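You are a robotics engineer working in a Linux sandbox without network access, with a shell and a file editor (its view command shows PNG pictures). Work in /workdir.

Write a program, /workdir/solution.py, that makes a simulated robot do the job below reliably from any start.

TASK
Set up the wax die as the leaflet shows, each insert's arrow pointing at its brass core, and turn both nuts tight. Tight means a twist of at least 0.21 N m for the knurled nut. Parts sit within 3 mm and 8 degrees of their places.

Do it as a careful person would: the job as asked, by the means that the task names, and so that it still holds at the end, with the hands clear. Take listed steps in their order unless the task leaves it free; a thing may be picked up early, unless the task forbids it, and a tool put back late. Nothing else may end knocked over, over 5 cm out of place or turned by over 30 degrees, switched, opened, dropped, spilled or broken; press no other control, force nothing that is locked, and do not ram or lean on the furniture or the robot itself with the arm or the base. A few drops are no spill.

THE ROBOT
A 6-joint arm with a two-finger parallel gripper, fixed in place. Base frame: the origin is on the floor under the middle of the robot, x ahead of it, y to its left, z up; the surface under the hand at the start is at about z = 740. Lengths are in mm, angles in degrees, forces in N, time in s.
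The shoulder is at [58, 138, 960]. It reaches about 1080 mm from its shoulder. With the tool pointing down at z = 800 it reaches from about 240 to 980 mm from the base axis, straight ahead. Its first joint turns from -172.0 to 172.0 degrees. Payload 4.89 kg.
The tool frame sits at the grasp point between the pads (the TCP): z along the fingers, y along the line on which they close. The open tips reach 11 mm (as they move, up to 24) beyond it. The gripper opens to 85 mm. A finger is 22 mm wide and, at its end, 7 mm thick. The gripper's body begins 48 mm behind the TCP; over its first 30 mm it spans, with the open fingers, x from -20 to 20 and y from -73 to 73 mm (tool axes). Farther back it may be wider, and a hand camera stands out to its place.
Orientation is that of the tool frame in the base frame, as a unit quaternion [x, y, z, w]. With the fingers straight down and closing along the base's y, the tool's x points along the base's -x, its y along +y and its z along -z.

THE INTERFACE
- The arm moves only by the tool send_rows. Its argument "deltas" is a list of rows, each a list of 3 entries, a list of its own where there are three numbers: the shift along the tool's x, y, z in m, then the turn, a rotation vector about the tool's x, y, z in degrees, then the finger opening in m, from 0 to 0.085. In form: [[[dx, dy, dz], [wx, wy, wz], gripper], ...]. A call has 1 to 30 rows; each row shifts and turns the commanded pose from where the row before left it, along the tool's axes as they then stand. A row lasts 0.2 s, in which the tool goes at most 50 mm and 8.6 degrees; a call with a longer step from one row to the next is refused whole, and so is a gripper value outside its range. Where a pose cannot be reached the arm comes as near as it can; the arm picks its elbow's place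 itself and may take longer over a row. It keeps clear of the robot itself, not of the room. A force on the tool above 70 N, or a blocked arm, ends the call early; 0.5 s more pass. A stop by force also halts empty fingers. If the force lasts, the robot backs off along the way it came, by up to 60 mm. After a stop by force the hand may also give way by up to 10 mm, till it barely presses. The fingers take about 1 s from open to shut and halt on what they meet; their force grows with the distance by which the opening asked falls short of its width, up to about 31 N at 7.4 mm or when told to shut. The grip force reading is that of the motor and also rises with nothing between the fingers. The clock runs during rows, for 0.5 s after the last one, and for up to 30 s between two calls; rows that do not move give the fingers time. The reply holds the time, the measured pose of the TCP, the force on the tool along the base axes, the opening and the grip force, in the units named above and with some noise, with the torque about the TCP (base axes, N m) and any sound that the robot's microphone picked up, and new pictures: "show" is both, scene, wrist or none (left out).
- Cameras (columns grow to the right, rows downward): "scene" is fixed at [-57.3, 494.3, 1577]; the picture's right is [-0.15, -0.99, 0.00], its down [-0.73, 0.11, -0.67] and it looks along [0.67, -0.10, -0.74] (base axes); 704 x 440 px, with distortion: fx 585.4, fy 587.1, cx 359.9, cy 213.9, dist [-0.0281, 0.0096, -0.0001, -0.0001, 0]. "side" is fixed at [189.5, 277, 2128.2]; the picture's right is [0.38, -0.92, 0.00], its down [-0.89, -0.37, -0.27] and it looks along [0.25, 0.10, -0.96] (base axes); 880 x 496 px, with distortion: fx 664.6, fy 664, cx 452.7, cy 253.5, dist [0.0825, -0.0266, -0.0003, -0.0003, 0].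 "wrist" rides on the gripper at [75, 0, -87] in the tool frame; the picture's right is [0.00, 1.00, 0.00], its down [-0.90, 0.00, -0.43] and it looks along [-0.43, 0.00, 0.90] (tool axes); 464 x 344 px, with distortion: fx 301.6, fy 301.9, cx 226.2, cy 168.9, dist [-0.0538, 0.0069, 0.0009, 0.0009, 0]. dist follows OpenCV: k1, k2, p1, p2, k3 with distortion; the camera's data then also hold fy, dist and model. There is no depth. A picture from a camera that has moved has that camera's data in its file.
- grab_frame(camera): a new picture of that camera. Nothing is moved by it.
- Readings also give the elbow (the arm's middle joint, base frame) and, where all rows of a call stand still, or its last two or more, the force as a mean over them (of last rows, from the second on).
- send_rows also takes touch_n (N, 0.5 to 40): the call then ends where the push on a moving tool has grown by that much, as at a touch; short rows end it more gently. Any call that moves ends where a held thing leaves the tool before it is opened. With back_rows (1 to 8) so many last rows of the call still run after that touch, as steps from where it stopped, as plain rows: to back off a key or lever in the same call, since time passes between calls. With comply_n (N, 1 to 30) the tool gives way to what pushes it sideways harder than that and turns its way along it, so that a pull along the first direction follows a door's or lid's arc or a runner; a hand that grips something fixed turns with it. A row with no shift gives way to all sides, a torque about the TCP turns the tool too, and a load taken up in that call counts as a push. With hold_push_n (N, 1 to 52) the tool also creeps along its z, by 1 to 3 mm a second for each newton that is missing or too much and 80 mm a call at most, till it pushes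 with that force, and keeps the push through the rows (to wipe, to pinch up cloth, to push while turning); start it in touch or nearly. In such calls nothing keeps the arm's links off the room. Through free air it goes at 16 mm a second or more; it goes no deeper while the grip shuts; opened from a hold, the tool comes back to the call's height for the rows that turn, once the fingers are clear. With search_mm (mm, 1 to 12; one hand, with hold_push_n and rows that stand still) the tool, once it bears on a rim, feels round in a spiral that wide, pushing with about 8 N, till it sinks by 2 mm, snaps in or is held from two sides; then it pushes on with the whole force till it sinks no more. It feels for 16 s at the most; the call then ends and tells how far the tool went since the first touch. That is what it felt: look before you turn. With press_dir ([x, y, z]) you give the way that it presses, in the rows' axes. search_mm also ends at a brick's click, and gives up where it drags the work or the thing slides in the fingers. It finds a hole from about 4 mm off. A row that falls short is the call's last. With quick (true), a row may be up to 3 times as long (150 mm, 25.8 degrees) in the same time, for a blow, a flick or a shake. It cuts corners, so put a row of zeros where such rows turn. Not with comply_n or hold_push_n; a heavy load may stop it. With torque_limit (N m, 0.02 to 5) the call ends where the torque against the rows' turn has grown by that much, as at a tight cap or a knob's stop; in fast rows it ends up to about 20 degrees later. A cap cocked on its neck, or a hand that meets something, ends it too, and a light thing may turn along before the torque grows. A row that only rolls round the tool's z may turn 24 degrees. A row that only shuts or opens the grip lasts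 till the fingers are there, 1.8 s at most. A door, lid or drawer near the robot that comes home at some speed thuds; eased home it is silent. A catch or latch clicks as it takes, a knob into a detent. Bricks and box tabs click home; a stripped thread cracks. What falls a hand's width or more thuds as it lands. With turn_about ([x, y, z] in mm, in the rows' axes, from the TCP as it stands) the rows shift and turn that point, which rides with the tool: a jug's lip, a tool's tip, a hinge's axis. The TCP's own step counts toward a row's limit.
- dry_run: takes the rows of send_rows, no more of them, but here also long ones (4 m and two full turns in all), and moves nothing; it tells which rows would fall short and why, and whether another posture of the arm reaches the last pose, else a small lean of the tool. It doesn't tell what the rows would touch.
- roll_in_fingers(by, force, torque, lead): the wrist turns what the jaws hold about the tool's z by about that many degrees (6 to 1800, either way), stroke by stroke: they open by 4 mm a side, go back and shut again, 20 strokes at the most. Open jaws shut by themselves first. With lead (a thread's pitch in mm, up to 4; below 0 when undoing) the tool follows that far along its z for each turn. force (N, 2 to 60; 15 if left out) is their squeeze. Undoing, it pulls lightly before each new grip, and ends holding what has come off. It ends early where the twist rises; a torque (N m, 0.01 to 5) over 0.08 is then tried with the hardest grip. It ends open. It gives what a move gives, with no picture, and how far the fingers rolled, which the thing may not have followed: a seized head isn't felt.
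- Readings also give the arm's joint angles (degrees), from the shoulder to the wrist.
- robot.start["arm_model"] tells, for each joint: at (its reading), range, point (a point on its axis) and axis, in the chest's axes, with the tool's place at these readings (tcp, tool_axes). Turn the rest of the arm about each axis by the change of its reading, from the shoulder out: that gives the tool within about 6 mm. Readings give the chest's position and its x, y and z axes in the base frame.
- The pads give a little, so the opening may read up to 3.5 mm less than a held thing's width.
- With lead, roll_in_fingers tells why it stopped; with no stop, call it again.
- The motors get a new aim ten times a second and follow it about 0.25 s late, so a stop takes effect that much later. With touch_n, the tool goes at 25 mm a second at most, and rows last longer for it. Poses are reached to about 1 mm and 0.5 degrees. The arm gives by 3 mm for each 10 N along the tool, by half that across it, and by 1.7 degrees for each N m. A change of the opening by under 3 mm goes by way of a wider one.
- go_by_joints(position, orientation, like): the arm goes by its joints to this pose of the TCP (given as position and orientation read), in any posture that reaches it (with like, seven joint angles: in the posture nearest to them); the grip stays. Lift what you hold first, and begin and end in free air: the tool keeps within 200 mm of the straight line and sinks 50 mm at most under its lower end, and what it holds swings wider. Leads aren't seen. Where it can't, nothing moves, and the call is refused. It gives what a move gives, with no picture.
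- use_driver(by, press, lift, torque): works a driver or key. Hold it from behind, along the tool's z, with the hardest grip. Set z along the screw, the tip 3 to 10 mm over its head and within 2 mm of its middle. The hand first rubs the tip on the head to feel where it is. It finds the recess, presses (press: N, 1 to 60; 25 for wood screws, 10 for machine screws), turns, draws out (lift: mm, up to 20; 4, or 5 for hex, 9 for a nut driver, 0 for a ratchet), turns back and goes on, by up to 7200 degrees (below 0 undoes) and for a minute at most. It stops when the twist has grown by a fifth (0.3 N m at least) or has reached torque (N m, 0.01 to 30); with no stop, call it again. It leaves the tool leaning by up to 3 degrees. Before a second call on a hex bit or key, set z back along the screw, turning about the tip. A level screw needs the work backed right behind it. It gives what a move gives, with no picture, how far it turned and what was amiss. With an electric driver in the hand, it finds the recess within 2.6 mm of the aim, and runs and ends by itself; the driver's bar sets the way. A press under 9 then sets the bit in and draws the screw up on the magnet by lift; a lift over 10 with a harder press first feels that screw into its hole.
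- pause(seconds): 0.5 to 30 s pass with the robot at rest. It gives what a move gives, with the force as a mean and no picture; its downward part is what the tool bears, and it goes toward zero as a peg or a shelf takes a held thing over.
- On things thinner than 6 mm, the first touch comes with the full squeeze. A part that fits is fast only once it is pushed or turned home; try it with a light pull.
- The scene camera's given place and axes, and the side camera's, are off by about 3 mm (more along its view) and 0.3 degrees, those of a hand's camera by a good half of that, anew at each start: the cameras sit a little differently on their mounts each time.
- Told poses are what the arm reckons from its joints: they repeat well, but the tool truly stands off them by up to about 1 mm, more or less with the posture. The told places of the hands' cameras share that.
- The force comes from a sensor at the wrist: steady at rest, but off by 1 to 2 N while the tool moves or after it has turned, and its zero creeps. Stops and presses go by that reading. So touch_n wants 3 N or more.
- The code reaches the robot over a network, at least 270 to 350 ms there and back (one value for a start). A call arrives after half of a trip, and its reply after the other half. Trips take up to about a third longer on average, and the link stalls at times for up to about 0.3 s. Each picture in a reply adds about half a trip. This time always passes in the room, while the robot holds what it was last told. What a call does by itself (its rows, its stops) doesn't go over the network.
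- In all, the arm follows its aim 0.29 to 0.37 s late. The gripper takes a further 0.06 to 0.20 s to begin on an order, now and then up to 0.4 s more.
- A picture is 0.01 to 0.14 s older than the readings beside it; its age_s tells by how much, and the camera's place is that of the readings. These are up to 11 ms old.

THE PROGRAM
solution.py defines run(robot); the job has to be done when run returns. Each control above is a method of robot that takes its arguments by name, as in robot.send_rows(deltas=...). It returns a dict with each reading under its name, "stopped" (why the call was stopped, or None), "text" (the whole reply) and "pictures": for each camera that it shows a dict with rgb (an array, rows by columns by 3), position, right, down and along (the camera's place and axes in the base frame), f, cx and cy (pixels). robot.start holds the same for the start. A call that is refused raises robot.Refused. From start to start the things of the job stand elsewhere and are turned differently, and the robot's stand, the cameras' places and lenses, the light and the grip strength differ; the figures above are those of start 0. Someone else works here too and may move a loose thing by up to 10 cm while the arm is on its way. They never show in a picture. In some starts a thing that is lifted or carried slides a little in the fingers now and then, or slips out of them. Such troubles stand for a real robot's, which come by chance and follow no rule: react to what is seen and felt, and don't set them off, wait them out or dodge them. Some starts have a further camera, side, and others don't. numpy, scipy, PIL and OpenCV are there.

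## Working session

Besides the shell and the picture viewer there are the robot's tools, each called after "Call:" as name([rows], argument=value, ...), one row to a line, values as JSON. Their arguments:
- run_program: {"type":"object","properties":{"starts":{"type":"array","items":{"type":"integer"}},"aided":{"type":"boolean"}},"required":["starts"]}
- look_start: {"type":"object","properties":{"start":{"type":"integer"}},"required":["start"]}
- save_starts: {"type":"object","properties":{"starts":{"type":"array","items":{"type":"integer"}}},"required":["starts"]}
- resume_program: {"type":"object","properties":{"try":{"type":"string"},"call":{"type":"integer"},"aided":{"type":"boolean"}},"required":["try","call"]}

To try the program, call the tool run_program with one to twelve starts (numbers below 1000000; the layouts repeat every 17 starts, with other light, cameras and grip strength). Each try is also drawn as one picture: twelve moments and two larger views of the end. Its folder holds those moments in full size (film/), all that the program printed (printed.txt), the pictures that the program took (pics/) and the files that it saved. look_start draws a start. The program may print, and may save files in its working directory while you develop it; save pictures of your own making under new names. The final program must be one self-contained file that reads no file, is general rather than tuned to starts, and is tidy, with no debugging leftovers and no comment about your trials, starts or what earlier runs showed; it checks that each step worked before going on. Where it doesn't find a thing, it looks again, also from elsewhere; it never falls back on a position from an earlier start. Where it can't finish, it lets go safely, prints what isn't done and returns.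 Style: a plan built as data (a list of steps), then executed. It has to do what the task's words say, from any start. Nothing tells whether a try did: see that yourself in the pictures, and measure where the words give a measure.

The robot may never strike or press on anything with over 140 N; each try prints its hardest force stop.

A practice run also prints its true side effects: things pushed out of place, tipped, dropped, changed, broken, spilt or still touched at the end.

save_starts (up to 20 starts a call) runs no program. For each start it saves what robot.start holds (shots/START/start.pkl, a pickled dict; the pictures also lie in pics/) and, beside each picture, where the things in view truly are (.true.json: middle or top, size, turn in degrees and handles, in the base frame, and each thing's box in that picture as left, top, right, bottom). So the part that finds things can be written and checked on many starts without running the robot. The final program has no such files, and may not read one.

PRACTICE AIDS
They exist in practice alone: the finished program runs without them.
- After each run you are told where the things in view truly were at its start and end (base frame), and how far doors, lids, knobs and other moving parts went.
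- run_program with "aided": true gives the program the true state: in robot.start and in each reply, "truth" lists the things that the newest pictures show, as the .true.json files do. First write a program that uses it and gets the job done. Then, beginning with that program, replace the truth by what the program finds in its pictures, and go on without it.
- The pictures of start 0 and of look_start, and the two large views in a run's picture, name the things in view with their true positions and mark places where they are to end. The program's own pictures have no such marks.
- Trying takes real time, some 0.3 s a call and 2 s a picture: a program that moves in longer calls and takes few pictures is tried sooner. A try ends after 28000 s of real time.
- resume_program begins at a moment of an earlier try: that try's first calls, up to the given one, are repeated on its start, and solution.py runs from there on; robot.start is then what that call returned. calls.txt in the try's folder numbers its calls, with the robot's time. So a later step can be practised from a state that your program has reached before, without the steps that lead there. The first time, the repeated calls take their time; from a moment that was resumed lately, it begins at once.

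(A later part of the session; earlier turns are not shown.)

Call:
run_program(starts=[6,13,1,3,0,2,11,12,14,43,44,45], aided=true)

```text
start 6: the program ran to its end; ended at 1832 s after 721 calls; force stops 0; side effects: none; picture: runs/013_start6/film.png
truly, at the start (base frame, mm): ring core middle [633.0, 635.0, 763.0], turned -43.0 degrees; guide dowel middle [699.0, 370.0, 756.0], turned 177.0 degrees; head insert middle [687.0, 675.0, 756.0], turned 173.0 degrees; ring core middle [760.0, 506.0, 757.0], turned 90.0 degrees; guide dowel middle [670.0, 740.0, 756.0], turned 163.0 degrees; head insert middle [620.0, 452.0, 756.0], turned -139.0 degrees; upper die half middle [959.0, 169.0, 748.0], turned -144.0 degrees; nozzle bush middle [716.0, 263.0, 752.0], turned 179.0 degrees; knurled nut middle [860.0, 196.0, 748.0], turned 27.0 degrees; knurled nut middle [915.0, 305.0, 748.0], turned 66.0 degrees
truly, at the end (base frame, mm): ring core middle [742.0, 410.0, 773.0], turned -48.0 degrees; guide dowel middle [738.0, 437.0, 772.0], turned -108.0 degrees; head insert middle [791.0, 388.0, 772.0], turned -45.0 degrees; ring core middle [778.0, 375.0, 773.0], turned 86.0 degrees; guide dowel middle [782.0, 348.0, 772.0], turned -122.0 degrees; head insert middle [729.0, 397.0, 772.0], turned 135.0 degrees; upper die half middle [760.0, 393.0, 778.0], turned -45.0 degrees; nozzle bush middle [759.0, 394.0, 786.0], turned 94.0 degrees; knurled nut middle [808.0, 344.0, 794.0], turned -10.0 degrees; knurled nut middle [712.0, 441.0, 794.0], turned 20.0 degrees; parts block middle [599.0, 560.0, 749.0], turned -43.0 degrees
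The ring core isn't where it was; looking round
Nut tightened to 0.22 N m
Nut tightened to 0.24 N m
The wax die is set up and both nuts are tight.
real 3358 cpu 160

start 13: the program ran to its end; ended at 1718 s after 598 calls; force stops 0; side effects: none; picture: runs/013_start13/film.png
truly, at the start (base frame, mm): ring core middle [623.0, 668.0, 763.0], turned -45.0 degrees; guide dowel middle [740.0, 610.0, 756.0], turned -16.0 degrees; head insert middle [504.0, 645.0, 756.0], turned 144.0 degrees; ring core middle [745.0, 547.0, 757.0], turned 70.0 degrees; guide dowel middle [526.0, 461.0, 756.0], turned 71.0 degrees; head insert middle [608.0, 338.0, 756.0], turned 122.0 degrees; upper die half middle [851.0, 462.0, 748.0], turned 142.0 degrees; nozzle bush middle [558.0, 695.0, 752.0], turned -97.0 degrees; knurled nut middle [819.0, 226.0, 748.0], turned -132.0 degrees; knurled nut middle [984.0, 298.0, 748.0], turned -119.0 degrees; parts block middle [587.0, 594.0, 749.0], turned -45.0 degrees; cast ribbed ring middle [398.0, 644.0, 744.0], turned -132.0 degrees
truly, at the end (base frame, mm): ring core middle [707.0, 445.0, 773.0], turned -50.0 degrees; guide dowel middle [747.0, 383.0, 772.0], turned 70.0 degrees; head insert middle [755.0, 423.0, 772.0], turned -45.0 degrees; ring core middle [743.0, 410.0, 773.0], turned 66.0 degrees; guide dowel middle [703.0, 472.0, 772.0], turned -34.0 degrees; head insert middle [694.0, 433.0, 772.0], turned 135.0 degrees; upper die half middle [725.0, 428.0, 778.0], turned -45.0 degrees; nozzle bush middle [725.0, 428.0, 786.0], turned -162.0 degrees; knurled nut middle [677.0, 476.0, 794.0], turned -170.0 degrees; knurled nut middle [773.0, 380.0, 794.0], turned -148.0 degrees; parts block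 middle [587.0, 594.0, 749.0], turned -45.0 degrees
Trying again: the knurled nut has moved
The knurled nut isn't where it was; looking round
Nut tightened to 0.24 N m
Nut tightened to 0.27 N m
The wax die is set up and both nuts are tight.
real 3102 cpu 253

start 1: the program ran to its end; ended at 1602 s after 488 calls; force stops 0; side effects: none; picture: runs/013_start1/film.png
truly, at the start (base frame, mm): ring core middle [541.0, 605.0, 757.0], turned -71.0 degrees; guide dowel middle [369.0, 302.0, 756.0], turned -3.0 degrees; head insert middle [400.0, 539.0, 756.0], turned 100.0 degrees; ring core middle [621.0, 472.0, 757.0], turned 79.0 degrees; guide dowel middle [431.0, 633.0, 756.0], turned -127.0 degrees; head insert middle [691.0, 430.0, 756.0], turned 149.0 degrees; upper die half middle [537.0, 274.0, 748.0], turned -48.0 degrees; nozzle bush middle [718.0, 392.0, 752.0], turned -65.0 degrees; knurled nut middle [723.0, -29.0, 748.0], turned 51.0 degrees; knurled nut middle [745.0, 204.0, 748.0], turned -19.0 degrees; cast oval ring middle [263.0, 593.0, 746.0], turned -86.0 degrees; cast ribbed ring middle [292.0, 538.0, 744.0], turned -132.0 degrees; cast signet ring middle [335.0, 580.0, 743.0], turned 14.0 degrees; broken ring middle [306.0, 636.0, 744.0], turned 143.0 degrees; broken ring middle [252.0, 664.0, 744.0], turned 148.0 degrees; cast oval ring middle [376.0, 620.0, 746.0], turned -123.0 degrees
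truly, at the end (base frame, mm): ring core middle [637.0, 304.0, 773.0], turned -76.0 degrees; guide dowel middle [509.0, 342.0, 772.0], turned 57.0 degrees; head insert middle [649.0, 317.0, 772.0], turned -44.0 degrees; ring core middle [601.0, 339.0, 773.0], turned 84.0 degrees; guide dowel middle [597.0, 366.0, 772.0], turned -42.0 degrees; head insert middle [588.0, 326.0, 772.0], turned 135.0 degrees; upper die half middle [537.0, 274.0, 748.0], turned -48.0 degrees; nozzle bush middle [718.0, 392.0, 752.0], turned -65.0 degrees; knurled nut middle [723.0, -29.0, 748.0], turned 51.0 degrees; knurled nut middle [745.0, 204.0, 748.0], turned -19.0 degrees; parts block middle [481.0, 488.0, 749.0], turned -45.0 degrees
Trying again: a move stopped in row 19: the held thing left the tool
The head insert isn't where it was; looking round
Trying again: a move stopped in row 16: the held thing left the tool
The guide dowel isn't where it was; looking round
The guide dowel isn't where it was; looking round
The guide dowel isn't where it was; looking round
The guide dowel isn't where it was; looking round
No guide dowel in sight; looking over the whole bench
No guide dowel in sight; looking over the whole bench
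The guide dowel isn't where it was; looking round
The guide dowel isn't where it was; looking round
The guide dowel isn't where it was; looking round
The guide dowel isn't where it was; looking round
The guide dowel isn't where it was; looking round
The guide dowel isn't where it was; looking round
No guide dowel in sight; looking over the whole bench
The guide dowel isn't where it was; looking round
The guide dowel isn't where it was; looking round
The guide dowel isn't where it was; looking round
The guide dowel isn't where it was; looking round
The guide dowel isn't where it was; looking round
Stopping: no loose guide dowel is to be seen. Not done: fit the second guide dowel; fit the upper die half; fit the nozzle bush; screw on the first nut; screw on the second nut; turn the first nut tight; turn the second nut tight; check the finished die.
real 3037 cpu 845

start 3: the program ran to its end; ended at 1222 s after 341 calls; force stops 0; side effects: none; picture: runs/013_start3/film.png
truly, at the start (base frame, mm): ring core middle [626.0, 796.0, 757.0], turned -169.0 degrees; guide dowel middle [725.0, 325.0, 756.0], turned -157.0 degrees; head insert middle [553.0, 735.0, 756.0], turned -133.0 degrees; ring core middle [669.0, 678.0, 757.0], turned -70.0 degrees; guide dowel middle [850.0, 451.0, 756.0], turned -124.0 degrees; head insert middle [604.0, 552.0, 762.0], turned 43.0 degrees; upper die half middle [602.0, 258.0, 748.0], turned -141.0 degrees; nozzle bush middle [458.0, 615.0, 752.0], turned -165.0 degrees; knurled nut middle [844.0, 213.0, 748.0], turned -56.0 degrees; knurled nut middle [835.0, 288.0, 748.0], turned -17.0 degrees
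truly, at the end (base frame, mm): ring core middle [742.0, 410.0, 773.0], turned -164.0 degrees; guide dowel middle [746.0, 384.0, 772.0], turned 97.0 degrees; head insert middle [755.0, 423.0, 772.0], turned -46.0 degrees; ring core middle [707.0, 446.0, 773.0], turned -58.0 degrees; guide dowel middle [702.0, 473.0, 772.0], turned 140.0 degrees; head insert middle [694.0, 433.0, 772.0], turned 135.0 degrees; upper die half middle [725.0, 428.0, 778.0], turned -45.0 degrees; nozzle bush middle [725.0, 428.0, 786.0], turned 120.0 degrees; knurled nut middle [773.0, 380.0, 794.0], turned -80.0 degrees; knurled nut middle [677.0, 476.0, 794.0], turned -53.0 degrees; parts block middle [568.0, 555.0, 749.0], turned -47.0 degrees
Nut tightened to 0.33 N m
Nut tightened to 0.35 N m
The wax die is set up and both nuts are tight.
real 1969 cpu 180

start 0: the program ran to its end; ended at 851 s after 274 calls; force stops 0; side effects: none; picture: runs/013_start0/film.png
truly, at the start (base frame, mm): ring core middle [504.0, 722.0, 757.0], turned -146.0 degrees; guide dowel middle [553.0, 219.0, 756.0], turned -144.0 degrees; head insert middle [438.0, 652.0, 756.0], turned 176.0 degrees; ring core middle [481.0, 690.0, 757.0], turned -31.0 degrees; guide dowel middle [610.0, 270.0, 756.0], turned -115.0 degrees; head insert middle [648.0, 512.0, 756.0], turned 101.0 degrees; upper die half middle [461.0, 334.0, 748.0], turned -34.0 degrees; nozzle bush middle [586.0, 522.0, 752.0], turned -120.0 degrees; knurled nut middle [571.0, 148.0, 748.0], turned 65.0 degrees; knurled nut middle [794.0, 136.0, 748.0], turned 61.0 degrees
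truly, at the end (base frame, mm): ring core middle [601.0, 410.0, 773.0], turned -141.0 degrees; guide dowel middle [597.0, 437.0, 772.0], turned 107.0 degrees; head insert middle [650.0, 387.0, 772.0], turned -45.0 degrees; ring core middle [636.0, 374.0, 773.0], turned -26.0 degrees; guide dowel middle [640.0, 348.0, 772.0], turned -30.0 degrees; head insert middle [589.0, 397.0, 772.0], turned 135.0 degrees; upper die half middle [542.0, 364.0, 777.0], turned 25.0 degrees; nozzle bush middle [586.0, 522.0, 752.0], turned -120.0 degrees; knurled nut middle [571.0, 148.0, 748.0], turned 65.0 degrees; knurled nut middle [794.0, 136.0, 748.0], turned 61.0 degrees; parts block middle [481.0, 559.0, 749.0], turned -45.0 degrees
Trying again: a move stopped in row 8: the held thing left the tool
Trying again: a move stopped in row 20: the held thing left the tool
No upper die half in sight; looking over the whole bench
No upper die half in sight; looking over the whole bench
No upper die half in sight; looking over the whole bench
Stopping: no loose upper die half is to be seen. Not done: fit the upper die half; fit the nozzle bush; screw on the first nut; screw on the second nut; turn the first nut tight; turn the second nut tight; check the finished die.
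real 2489 cpu 1171

start 2: the program ran to its end; ended at 1649 s after 622 calls; force stops 0; side effects: none; picture: runs/013_start2/film.png
truly, at the start (base frame, mm): ring core middle [601.0, 657.0, 757.0], turned 38.0 degrees; guide dowel middle [822.0, 356.0, 756.0], turned 6.0 degrees; head insert middle [585.0, 559.0, 762.0], turned 45.0 degrees; ring core middle [661.0, 559.0, 763.0], turned -45.0 degrees; guide dowel middle [720.0, 462.0, 756.0], turned 138.0 degrees; head insert middle [613.0, 449.0, 756.0], turned 52.0 degrees; upper die half middle [697.0, 152.0, 748.0], turned -142.0 degrees; nozzle bush middle [412.0, 437.0, 752.0], turned 113.0 degrees; knurled nut middle [823.0, 202.0, 748.0], turned -14.0 degrees; knurled nut middle [879.0, 246.0, 748.0], turned -17.0 degrees; cast ribbed ring middle [398.0, 573.0, 744.0], turned -132.0 degrees; cast oval ring middle [369.0, 628.0, 746.0], turned -86.0 degrees; cast signet ring middle [441.0, 616.0, 743.0], turned 14.0 degrees; broken ring middle [358.0, 699.0, 744.0], turned 148.0 degrees; broken ring middle [412.0, 671.0, 744.0], turned 143.0 degrees; cast oval ring middle [482.0, 656.0, 746.0], turned -123.0 degrees
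truly, at the end (base frame, mm): ring core middle [743.0, 339.0, 773.0], turned 43.0 degrees; guide dowel middle [747.0, 312.0, 772.0], turned 91.0 degrees; head insert middle [695.0, 362.0, 772.0], turned 134.0 degrees; ring core middle [707.0, 375.0, 773.0], turned -50.0 degrees; guide dowel middle [703.0, 401.0, 772.0], turned -148.0 degrees; head insert middle [755.0, 352.0, 772.0], turned -45.0 degrees; upper die half middle [725.0, 357.0, 778.0], turned 135.0 degrees; nozzle bush middle [725.0, 357.0, 786.0], turned 45.0 degrees; knurled nut middle [677.0, 405.0, 794.0], turned -51.0 degrees; knurled nut middle [773.0, 309.0, 794.0], turned -45.0 degrees; parts block middle [587.0, 523.0, 749.0], turned -45.0 degrees
The nozzle bush isn't where it was; looking round
Nut tightened to 0.23 N m
Nut tightened to 0.24 N m
The wax die is set up and both nuts are tight.
real 3113 cpu 158

start 11: the program ran to its end; ended at 1552 s after 580 calls; force stops 0; side effects: none; picture: runs/013_start11/film.png
truly, at the start (base frame, mm): ring core middle [509.0, 564.0, 763.0], turned -43.0 degrees; guide dowel middle [559.0, 722.0, 756.0], turned 16.0 degrees; head insert middle [472.0, 525.0, 762.0], turned 47.0 degrees; ring core middle [651.0, 481.0, 757.0], turned -43.0 degrees; guide dowel middle [718.0, 270.0, 764.0], turned 15.0 degrees; head insert middle [580.0, 435.0, 764.0], turned 19.0 degrees; upper die half middle [696.0, 129.0, 748.0], turned 26.0 degrees; nozzle bush middle [711.0, 385.0, 752.0], turned 175.0 degrees; knurled nut middle [792.0, 63.0, 748.0], turned 173.0 degrees; knurled nut middle [894.0, 143.0, 748.0], turned 164.0 degrees
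truly, at the end (base frame, mm): ring core middle [636.0, 375.0, 773.0], turned -49.0 degrees; guide dowel middle [676.0, 313.0, 772.0], turned 93.0 degrees; head insert middle [623.0, 363.0, 772.0], turned 135.0 degrees; ring core middle [671.0, 340.0, 773.0], turned -51.0 degrees; guide dowel middle [632.0, 402.0, 772.0], turned -139.0 degrees; head insert middle [685.0, 353.0, 772.0], turned -45.0 degrees; upper die half middle [654.0, 357.0, 778.0], turned 135.0 degrees; nozzle bush middle [654.0, 358.0, 786.0], turned 99.0 degrees; knurled nut middle [606.0, 405.0, 794.0], turned 147.0 degrees; knurled nut middle [702.0, 309.0, 794.0], turned 138.0 degrees; parts block middle [475.0, 489.0, 749.0], turned -43.0 degrees
Trying again: a move stopped in row 12: the held thing left the tool
Nut tightened to 0.26 N m
Nut tightened to 0.25 N m
The wax die is set up and both nuts are tight.
real 2909 cpu 118

start 12: the program ran to its end; ended at 1717 s after 506 calls; force stops 0; side effects: none; picture: runs/013_start12/film.png
truly, at the start (base frame, mm): ring core middle [542.0, 721.0, 757.0], turned -122.0 degrees; guide dowel middle [742.0, 450.0, 756.0], turned -76.0 degrees; head insert middle [397.0, 639.0, 756.0], turned 40.0 degrees; ring core middle [606.0, 540.0, 757.0], turned -57.0 degrees; guide dowel middle [346.0, 372.0, 756.0], turned 83.0 degrees; head insert middle [620.0, 500.0, 756.0], turned 56.0 degrees; upper die half middle [602.0, 167.0, 748.0], turned -152.0 degrees; nozzle bush middle [707.0, 366.0, 760.0], turned -19.0 degrees; knurled nut middle [798.0, 362.0, 748.0], turned -119.0 degrees; knurled nut middle [827.0, 227.0, 748.0], turned -78.0 degrees; cast oval ring middle [263.0, 664.0, 746.0], turned -86.0 degrees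; broken ring middle [252.0, 734.0, 744.0], turned 148.0 degrees; cast ribbed ring middle [292.0, 608.0, 744.0], turned -132.0 degrees; broken ring middle [306.0, 707.0, 744.0], turned 143.0 degrees; cast ribbed ring middle [290.0, 774.0, 744.0], turned 179.0 degrees; cast signet ring middle [335.0, 651.0, 743.0], turned 14.0 degrees
truly, at the end (base frame, mm): ring core middle [601.0, 410.0, 773.0], turned -127.0 degrees; guide dowel middle [597.0, 437.0, 772.0], turned 179.0 degrees; head insert middle [588.0, 398.0, 772.0], turned 135.0 degrees; ring core middle [636.0, 375.0, 773.0], turned -72.0 degrees; guide dowel middle [641.0, 348.0, 772.0], turned 158.0 degrees; head insert middle [649.0, 388.0, 772.0], turned -45.0 degrees; upper die half middle [619.0, 393.0, 778.0], turned -45.0 degrees; nozzle bush middle [619.0, 394.0, 786.0], turned 66.0 degrees; knurled nut middle [571.0, 441.0, 794.0], turned -146.0 degrees; knurled nut middle [667.0, 344.0, 794.0], turned -109.0 degrees; parts block middle [481.0, 559.0, 749.0], turned -45.0 degrees
Trying again: a move stopped in row 8: the held thing left the tool
Trying again: the head insert won't stand upright
Nut tightened to 0.32 N m
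Nut tightened to 0.33 N m
The wax die is set up and both nuts are tight.
real 2686 cpu 262

start 14: the program ran to its end; ended at 1438 s after 546 calls; force stops 0; side effects: none; picture: runs/013_start14/film.png
truly, at the start (base frame, mm): ring core middle [446.0, 633.0, 763.0], turned -45.0 degrees; guide dowel middle [281.0, 395.0, 756.0], turned -127.0 degrees; head insert middle [375.0, 616.0, 756.0], turned -91.0 degrees; ring core middle [613.0, 515.0, 757.0], turned 155.0 degrees; guide dowel middle [501.0, 692.0, 756.0], turned -150.0 degrees; head insert middle [443.0, 381.0, 756.0], turned -35.0 degrees; upper die half middle [736.0, 281.0, 748.0], turned 31.0 degrees; nozzle bush middle [570.0, 467.0, 752.0], turned -98.0 degrees; knurled nut middle [741.0, 82.0, 748.0], turned 120.0 degrees; knurled nut middle [617.0, 135.0, 748.0], turned -96.0 degrees; parts block middle [410.0, 559.0, 749.0], turned -45.0 degrees; leaflet middle [746.0, 573.0, 873.0], turned -46.0 degrees
truly, at the end (base frame, mm): ring core middle [530.0, 410.0, 773.0], turned -50.0 degrees; guide dowel middle [526.0, 437.0, 772.0], turned -42.0 degrees; head insert middle [579.0, 388.0, 772.0], turned -45.0 degrees; ring core middle [566.0, 375.0, 773.0], turned 150.0 degrees; guide dowel middle [569.0, 348.0, 772.0], turned -65.0 degrees; head insert middle [517.0, 398.0, 772.0], turned 135.0 degrees; upper die half middle [548.0, 393.0, 778.0], turned -45.0 degrees; nozzle bush middle [548.0, 393.0, 786.0], turned -173.0 degrees; knurled nut middle [596.0, 345.0, 794.0], turned 87.0 degrees; knurled nut middle [500.0, 441.0, 794.0], turned -133.0 degrees; parts block middle [410.0, 559.0, 749.0], turned -45.0 degrees
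The knurled nut isn't where it was; looking round
Nut tightened to 0.28 N m
Nut tightened to 0.27 N m
The wax die is set up and both nuts are tight.
real 2968 cpu 130

start 43: the program ran to its end; ended at 1408 s after 413 calls; force stops 0; side effects: none; picture: runs/013_start43/film.png
truly, at the start (base frame, mm): ring core middle [537.0, 602.0, 757.0], turned -140.0 degrees; guide dowel middle [496.0, 420.0, 756.0], turned -129.0 degrees; head insert middle [469.0, 578.0, 756.0], turned -172.0 degrees; ring core middle [661.0, 560.0, 763.0], turned -45.0 degrees; guide dowel middle [590.0, 657.0, 756.0], turned -33.0 degrees; head insert middle [623.0, 521.0, 762.0], turned 45.0 degrees; upper die half middle [544.0, 251.0, 748.0], turned -17.0 degrees; nozzle bush middle [622.0, 600.0, 758.0], turned 111.0 degrees; knurled nut middle [777.0, 155.0, 748.0], turned -22.0 degrees; knurled nut middle [879.0, 358.0, 748.0], turned 19.0 degrees
truly, at the end (base frame, mm): ring core middle [707.0, 375.0, 773.0], turned -145.0 degrees; guide dowel middle [746.0, 313.0, 772.0], turned -44.0 degrees; head insert middle [755.0, 352.0, 772.0], turned -45.0 degrees; ring core middle [742.0, 339.0, 773.0], turned -34.0 degrees; guide dowel middle [703.0, 402.0, 772.0], turned -128.0 degrees; head insert middle [694.0, 362.0, 772.0], turned 135.0 degrees; upper die half middle [725.0, 357.0, 778.0], turned -45.0 degrees; nozzle bush middle [725.0, 356.0, 786.0], turned 56.0 degrees; knurled nut middle [773.0, 309.0, 794.0], turned -59.0 degrees; knurled nut middle [677.0, 405.0, 794.0], turned -3.0 degrees; parts block middle [587.0, 523.0, 749.0], turned -45.0 degrees
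Trying again: a move stopped in row 11: the held thing left the tool
Trying again: a move stopped in row 14: the held thing left the tool
Nut tightened to 0.31 N m
Nut tightened to 0.30 N m
The wax die is set up and both nuts are tight.
real 2190 cpu 178

start 44: the program ran to its end; ended at 1708 s after 517 calls; force stops 0; side effects: none; picture: runs/013_start44/film.png
truly, at the start (base frame, mm): ring core middle [799.0, 694.0, 757.0], turned -37.0 degrees; guide dowel middle [648.0, 425.0, 756.0], turned -34.0 degrees; head insert middle [555.0, 582.0, 756.0], turned 68.0 degrees; ring core middle [794.0, 524.0, 757.0], turned 124.0 degrees; guide dowel middle [747.0, 215.0, 756.0], turned 42.0 degrees; head insert middle [803.0, 455.0, 756.0], turned 52.0 degrees; upper die half middle [618.0, 277.0, 748.0], turned -126.0 degrees; nozzle bush middle [843.0, 436.0, 752.0], turned -59.0 degrees; knurled nut middle [785.0, 25.0, 748.0], turned 143.0 degrees; knurled nut middle [1058.0, 122.0, 748.0], turned 153.0 degrees; cast ribbed ring middle [468.0, 573.0, 744.0], turned -132.0 degrees; cast oval ring middle [439.0, 628.0, 746.0], turned -86.0 degrees; cast signet ring middle [511.0, 616.0, 743.0], turned 14.0 degrees; broken ring middle [428.0, 699.0, 744.0], turned 148.0 degrees; broken ring middle [482.0, 672.0, 744.0], turned 143.0 degrees; cast oval ring middle [552.0, 656.0, 746.0], turned -123.0 degrees
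truly, at the end (base frame, mm): ring core middle [813.0, 340.0, 773.0], turned -3.0 degrees; guide dowel middle [773.0, 402.0, 772.0], turned 41.0 degrees; head insert middle [826.0, 353.0, 772.0], turned -45.0 degrees; ring core middle [777.0, 375.0, 773.0], turned 119.0 degrees; guide dowel middle [817.0, 313.0, 772.0], turned 117.0 degrees; head insert middle [765.0, 362.0, 772.0], turned 135.0 degrees; upper die half middle [795.0, 358.0, 778.0], turned -45.0 degrees; nozzle bush middle [795.0, 358.0, 786.0], turned -134.0 degrees; knurled nut middle [747.0, 405.0, 794.0], turned 169.0 degrees; knurled nut middle [844.0, 310.0, 794.0], turned 50.0 degrees; parts block middle [657.0, 524.0, 749.0], turned -45.0 degrees
Trying again: a move stopped in row 10: the held thing left the tool
Trying again: a move stopped in row 19: the held thing left the tool
No knurled nut in sight; looking over the whole bench
No knurled nut in sight; looking over the whole bench
No knurled nut in sight; looking over the whole bench
Stopping: no loose knurled nut is to be seen. Not done: screw on the second nut; turn the first nut tight; turn the second nut tight; check the finished die.
real 2707 cpu 254

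start 45: the program ran to its end; ended at 1396 s after 528 calls; force stops 0; side effects: none; picture: runs/013_start45/film.png
truly, at the start (base frame, mm): ring core middle [509.0, 564.0, 763.0], turned -43.0 degrees; guide dowel middle [559.0, 722.0, 756.0], turned 16.0 degrees; head insert middle [472.0, 525.0, 762.0], turned 47.0 degrees; ring core middle [651.0, 481.0, 757.0], turned -43.0 degrees; guide dowel middle [718.0, 270.0, 764.0], turned 15.0 degrees; head insert middle [580.0, 435.0, 764.0], turned 19.0 degrees; upper die half middle [696.0, 129.0, 748.0], turned 26.0 degrees; nozzle bush middle [711.0, 385.0, 752.0], turned 175.0 degrees; knurled nut middle [792.0, 63.0, 748.0], turned 173.0 degrees; knurled nut middle [894.0, 143.0, 748.0], turned 164.0 degrees
truly, at the end (base frame, mm): ring core middle [637.0, 375.0, 773.0], turned -53.0 degrees; guide dowel middle [676.0, 313.0, 772.0], turned -100.0 degrees; head insert middle [623.0, 362.0, 772.0], turned 136.0 degrees; ring core middle [671.0, 340.0, 773.0], turned -49.0 degrees; guide dowel middle [632.0, 402.0, 772.0], turned 29.0 degrees; head insert middle [684.0, 353.0, 772.0], turned -45.0 degrees; upper die half middle [654.0, 358.0, 778.0], turned -45.0 degrees; nozzle bush middle [653.0, 358.0, 786.0], turned 100.0 degrees; knurled nut middle [702.0, 309.0, 794.0], turned 134.0 degrees; knurled nut middle [606.0, 405.0, 794.0], turned 136.0 degrees; parts block middle [475.0, 489.0, 749.0], turned -43.0 degrees
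Nut tightened to 0.30 N m
Nut tightened to 0.26 N m
The wax die is set up and both nuts are tight.
real 2517 cpu 115
```

```bash
cd /workdir && for s in 44; do echo == $s; grep -v '^    ' runs/013_start$s/log.txt | cut -c1-260 | tail -42; done; grep -B3 -A3 "held thing left" runs/013_start44/log.txt | cut -c1-260
```

```text
== 44
 inspect #275 nut[1058.3  122.3  747.7] t0.0 y0.0 s0.90 -> nut[1058.1  122.2  747.8] t0.1 y0.0 s1.00 TRUE-est [-0.1 -0.2  0.2] t0 y153.0
 pick yaw/lean 40.0 [ 19. -23.   0.] w28 o40 gap0.6 cost18.3 STAGE
PRINT Trying again: a move stopped in row 19: the held thing left the tool
 let go: foot in die [  -6.4  -167.72   47.92]
ROUND #295 knurled nut [1058.  122.  748.]  TRUE [([747.0, 405.0, 794.0], 0), ([740.0, 177.0, 748.0], 180)]
ROUND #301 knurled nut [672. 244. 826.] nut[740.4 177.  747. ] t0.0 y-0.0 s0.67 TRUE [([747.0, 405.0, 794.0], 0), ([740.0, 177.0, 748.0], 180)]
 seated None TRUE-est [-96.7  95.2   0. ] t0 y169.0
 inspect #311 nut[740.4 177.  747. ] t0.0 y-0.0 s0.67 -> nut[740.4 177.3 747.6] t0.0 y-0.0 s0.45 TRUE-est [-0.4 -0.3  0.4] t180 y62.0
 pick yaw/lean 50.0 [-0. -0.  0.] w28 o40 gap3.6 cost0.0 
 held #319 [-0.62  0.19 20.58] change [-0.15  0.19  0.14] [0.11 0.12 0.  ] s0.72 TRUE-est [ 0.2 -0.   1.1] t180 y48.0
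 seated None TRUE-est [0.3 0.2 0. ] t180 y50.0
 inspect #343 nut[510.9 777.9 747.6] t0.0 y-0.0 s0.36 -> None TRUE-est [ 236.1 -372.9   46.4] t0 y169.0
 inspect #349 nut[551.8 653.2 747.6] t0.0 y0.0 s0.33 -> None TRUE-est [ 195.2 -248.2   46.4] t0 y169.0
 inspect #353 nut[463.  732.9 746.6] t0.0 y-0.0 s0.23 -> None TRUE-est [ 284.  -327.9   47.4] t0 y169.0
 inspect #359 nut[439.5 625.6 748.8] t0.0 y-0.0 s0.23 -> None TRUE-est [ 307.5 -220.6   45.2] t0 y169.0
 inspect #363 nut[523.4 710.  748.3] t0.0 y0.0 s0.23 -> None TRUE-est [ 223.6 -305.    45.7] t0 y169.0
 inspect #367 nut[564.4 749.4 747.3] t0.0 y0.0 s0.19 -> None TRUE-est [ 182.6 -344.4   46.7] t0 y169.0
PRINT No knurled nut in sight; looking over the whole bench
SURVEY 30s  hints nut[507.7 777.  754.1] t90.4 y-56.7 s0.37; nut[552.  654.2 752.7] t89.7 y44.4 s0.34; nut[511.5 778.3 747.3] t0.0 y-0.0 s0.34 (22) clutter 14
 inspect #391 nut[507.7 777.  754.1] t90.4 y-56.7 s0.37 -> None TRUE-est [ 239.3 -372.    39.9] t0 y169.0
 inspect #397 nut[552.  654.2 752.7] t89.7 y44.4 s0.34 -> None TRUE-est [ 195.  -249.2   41.3] t0 y169.0
 inspect #403 nut[1012.   370.4  752.3] t88.1 y45.7 s0.28 -> None TRUE-est [-168.   -60.4   41.7] t180 y50.0
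 inspect #409 nut[439.3 625.  753. ] t90.9 y-74.7 s0.27 -> None TRUE-est [ 307.7 -220.    41. ] t0 y169.0
 inspect #415 nut[958.1 428.4 755.3] t84.3 y19.0 s0.27 -> None TRUE-est [-114.1 -118.4   38.7] t180 y50.0
 inspect #419 nut[462.7 732.7 746.8] t0.0 y-0.0 s0.26 -> None TRUE-est [ 284.3 -327.7   47.2] t0 y169.0
PRINT No knurled nut in sight; looking over the whole bench
SURVEY 18s  hints nut[441.3 624.2 754. ] t85.0 y135.4 s0.38; nut[554.6 653.2 747.3] t0.0 y0.0 s0.35; nut[442.3 625.7 748.1] t0.0 y-0.0 s0.33 (17) clutter 11
 inspect #443 nut[441.3 624.2 754. ] t85.0 y135.4 s0.38 -> None TRUE-est [ 305.7 -219.2   40. ] t0 y169.0
 inspect #449 nut[554.6 653.2 747.3] t0.0 y0.0 s0.35 -> None TRUE-est [ 192.4 -248.2   46.7] t0 y169.0
 inspect #453 nut[523.8 706.1 748.2] t0.0 y0.0 s0.26 -> None TRUE-est [ 223.2 -301.1   45.8] t0 y169.0
 inspect #459 nut[1064.6  321.   754. ] t90.7 y-148.6 s0.26 -> None TRUE-est [-220.6  -11.    40. ] t180 y50.0
 inspect #463 nut[468.9 570.8 753. ] t94.5 y-27.8 s0.26 -> None TRUE-est [ 278.1 -165.8   41. ] t0 y169.0
 inspect #467 nut[570.6 755.6 753. ] t91.7 y-16.1 s0.25 -> None TRUE-est [ 176.4 -350.6   41. ] t0 y169.0
PRINT No knurled nut in sight; looking over the whole bench
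SURVEY 18s  hints nut[548.8 656.1 746.8] t0.0 y0.0 s0.35; nut[510.3 778.6 747.5] t0.0 y0.0 s0.34; nut[507.4 778.6 754.9] t89.8 y59.7 s0.33 (24) clutter 12
 inspect #491 nut[548.8 656.1 746.8] t0.0 y0.0 s0.35 -> None TRUE-est [ 198.2 -251.1   47.2] t0 y169.0
 inspect #497 nut[510.3 778.6 747.5] t0.0 y0.0 s0.34 -> None TRUE-est [ 236.7 -373.6   46.5] t0 y169.0
 inspect #501 nut[521.4 713.7 747.5] t0.0 y0.0 s0.28 -> None TRUE-est [ 225.6 -308.7   46.5] t0 y169.0
 inspect #507 nut[435.1 626.8 747.9] t0.0 y-0.0 s0.27 -> None TRUE-est [ 311.9 -221.8   46.1] t0 y169.0
 inspect #511 nut[694.  402.2 760.8] t89.2 y44.8 s0.25 -> None TRUE-est [53.   2.8 33.2] t0 y169.0
 inspect #515 nut[464.1 736.6 754.9] t87.8 y44.4 s0.21 -> None TRUE-est [ 282.9 -331.6   39.1] t0 y169.0
PRINT Stopping: no loose knurled nut is to be seen. Not done: screw on the second nut; turn the first nut tight; turn the second nut tight; check the finished die.
    #233 t635.7 send {'touch_n': 5} [785.5, 26.1, 767.5] F [-0.3, -0.3, 0.3] M [0.0, -0.03, -0.02] o 40.4 0.0 
     . #234 t638.0 send {} [785.4, 26.2, 767.9] F [0.01, 0.02, 0.67] M [-0.01, -0.02, 0.0] o 28.0 43.1 
     . #235 t639.4 send {} [785.3, 26.1, 772.7] F [-0.3, -0.2, -0.7] M [0.01, -0.03, -0.01] o 28.0 42.5 
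    #236 t642.6 send {} [771.2, 168.9, 847.7] F [-0.3, 2.4, 0.2] M [-0.25, 0.0, -0.04] o 0.0 31.6 stopped in row 10: the held thing left the tool; the commanded pose is now the measured one
PRINT Trying again: a move stopped in row 10: the held thing left the tool
     . #237 t644.5 send {} [772.3, 165.4, 847.7] F [-0.06, 0.2, -0.28] M [-0.02, 0.02, -0.03] o 0.0 32.2 
 let go: foot in die [ 119.67 -153.01   49.39]
     . #238 t646.8 send {} [772.3, 165.4, 847.7] F [-0.05, 0.22, -0.36] M [0.0, 0.02, -0.02] o 6.0 0.0 
--
     . #284 t932.5 send {} [1053.0, 117.6, 766.3] F [0.0, 0.1, -0.6] M [0.0, -0.05, -0.01] o 40.0 0.1 
     . #285 t934.6 send {} [1053.0, 117.6, 766.6] F [0.01, 0.1, -0.09] M [0.03, -0.04, -0.01] o 27.6 43.6 
     . #286 t935.9 send {} [1053.8, 117.5, 772.0] F [0.1, -0.1, -1.2] M [0.04, -0.04, 0.0] o 27.6 42.8 
    #287 t940.5 send {} [665.8, 240.4, 844.2] F [-0.5, 0.8, -0.1] M [-0.07, -0.04, -0.04] o 0.0 33.4 stopped in row 19: the held thing left the tool; the commanded pose is now the measured one
PRINT Trying again: a move stopped in row 19: the held thing left the tool
     . #288 t942.4 send {} [666.9, 239.4, 844.4] F [-0.13, -0.13, -0.57] M [0.0, -0.03, 0.0] o 0.0 33.6 
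 let go: foot in die [  -6.4  -167.72   47.92]
     . #289 t944.4 send {} [666.9, 239.4, 844.4] F [-0.1, -0.15, -0.62] M [0.02, -0.06, -0.01] o 6.0 0.1 
```

```bash
cd /workdir && for s in 0 1 11 12 43; do echo == $s; grep -B2 -A1 "stopped in row.*held thing left" runs/013_start$s/log.txt | grep -v PRINT| cut -c1-220; done
```

```text
== 0
     . #170 t466.8 send {} [461.2, 334.0, 765.3] F [-0.03, -0.44, 0.63] M [0.11, 0.07, 0.07] o 54.1 31.1 
     . #171 t468.1 send {} [460.8, 334.2, 769.8] F [0.1, -0.2, -3.7] M [0.02, 0.01, -0.01] o 54.1 30.4 
    #172 t470.6 send {} [535.6, 361.7, 845.2] F [1.2, 0.9, -0.7] M [-0.11, 0.12, 0.0] o 0.0 25.1 stopped in row 8: the held thing left the tool; the commanded pose is now the measured one
     . #173 t472.6 send {} [534.2, 361.2, 844.9] F [0.69, 0.13, 0.27] M [0.04, 0.06, -0.02] o 0.0 23.9 
--
     . #199 t548.8 send {} [460.8, 334.2, 764.1] F [-0.44, -0.65, 0.5] M [0.18, -0.02, 0.01] o 54.1 31.0 
     . #200 t550.2 send {} [460.4, 334.0, 769.1] F [-0.6, -0.4, -3.1] M [0.06, -0.08, -0.02] o 54.1 29.9 
    #201 t555.0 send {} [566.7, 374.7, 845.2] F [1.2, 0.5, 0.8] M [-0.11, 0.24, 0.0] o 0.0 25.1 stopped in row 20: the held thing left the tool; the commanded pose is now the measured one
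     . #202 t557.1 send {} [566.5, 374.4, 845.0] F [0.77, 1.02, 1.33] M [-0.19, 0.19, 0.02] o 0.0 24.9 
== 1
     . #101 t270.5 send {} [399.0, 538.7, 783.7] F [1.15, 0.14, -0.19] M [-0.07, 0.2, 0.0] o 17.9 31.6 
     . #102 t271.9 send {} [398.8, 538.6, 789.5] F [1.7, -0.2, -1.2] M [0.03, 0.25, -0.01] o 17.9 31.3 
    #103 t276.6 send {} [593.1, 369.2, 862.2] F [1.5, 6.2, -7.5] M [-0.84, 0.22, 0.09] o 0.0 26.0 stopped in row 19: the held thing left the tool; the commanded pose is now the measured one
     . #104 t278.6 send {} [591.7, 370.6, 862.0] F [1.45, 6.45, -8.1] M [-0.81, 0.21, 0.06] o 0.0 25.6 
--
     . #163 t434.2 send {} [369.8, 302.1, 785.4] F [-0.55, -0.29, -0.19] M [0.11, -0.09, 0.01] o 8.1 32.0 
     . #164 t435.6 send {} [369.7, 302.1, 791.3] F [0.1, 0.0, -0.5] M [0.03, 0.01, -0.01] o 8.1 31.8 
    #165 t440.1 send {} [595.0, 366.6, 858.5] F [-0.5, -4.3, 3.9] M [0.59, -0.09, -0.08] o 0.0 25.5 stopped in row 16: the held thing left the tool; the commanded pose is now the measured one
     . #166 t442.1 send {} [594.5, 366.3, 858.9] F [-0.87, -4.7, 4.71] M [0.63, -0.09, -0.07] o 0.0 25.5 
== 11
     . #233 t778.5 send {} [895.2, 144.3, 768.7] F [-0.23, -0.47, 0.27] M [0.13, 0.01, 0.0] o 28.1 23.1 
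     . #234 t779.9 send {} [895.0, 144.4, 774.1] F [-0.5, -0.5, -0.9] M [0.08, -0.05, -0.02] o 28.1 23.2 
    #235 t783.7 send {} [740.9, 279.1, 848.6] F [-0.5, 1.2, 0.1] M [-0.11, -0.04, 0.0] o 0.0 16.8 stopped in row 12: the held thing left the tool; the commanded pose is now the measured one
     . #236 t785.6 send {} [741.7, 277.4, 847.8] F [-0.15, -0.14, -0.22] M [0.02, 0.0, -0.01] o 0.0 16.8 
== 12
     . #82 t233.3 send {} [619.2, 500.9, 784.0] F [0.0, 0.0, 0.08] M [0.0, -0.02, 0.01] o 17.9 32.3 
     . #83 t234.6 send {} [619.3, 500.9, 789.6] F [0.3, -0.3, -0.7] M [0.04, 0.04, 0.01] o 17.9 32.3 
    #84 t237.1 send {} [610.0, 470.2, 862.7] F [-1.3, -0.4, 1.2] M [0.04, -0.17, 0.04] o 0.0 26.1 stopped in row 8: the held thing left the tool; the commanded pose is now the measured one
     . #85 t239.2 send {} [609.7, 471.3, 862.5] F [-0.82, 0.08, 0.92] M [0.03, -0.07, 0.04] o 0.0 26.2 
== 43
     . #45 t129.1 send {} [660.7, 560.3, 789.8] F [0.19, -0.85, 0.6] M [0.11, -0.01, -0.01] o 19.2 35.4 
     . #46 t131.2 send {} [660.7, 560.3, 807.7] F [-0.2, -0.3, -1.0] M [0.04, -0.03, -0.02] o 19.2 34.8 
    #47 t134.7 send {} [705.8, 378.1, 857.1] F [0.3, -0.8, -0.7] M [0.12, 0.04, 0.0] o 0.0 27.7 stopped in row 11: the held thing left the tool; the commanded pose is now the measured one
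     . #48 t136.7 send {} [705.5, 378.1, 857.7] F [0.09, -0.7, 0.08] M [0.12, 0.05, 0.0] o 0.0 28.5 
--
     . #134 t357.4 send {} [470.0, 576.2, 783.5] F [-0.14, -0.07, 0.28] M [0.02, 0.05, 0.0] o 18.0 35.1 
     . #135 t358.8 send {} [469.9, 576.5, 789.3] F [0.3, -0.2, -0.8] M [0.03, 0.04, 0.0] o 18.0 35.0 
    #136 t362.5 send {} [555.2, 510.0, 862.6] F [1.6, -1.2, -0.3] M [0.14, 0.16, 0.01] o 0.0 28.1 stopped in row 14: the held thing left the tool; the commanded pose is now the measured one
     . #137 t364.5 send {} [554.6, 510.8, 862.7] F [1.52, -0.66, -0.97] M [0.11, 0.14, 0.0] o 0.0 27.8 
```

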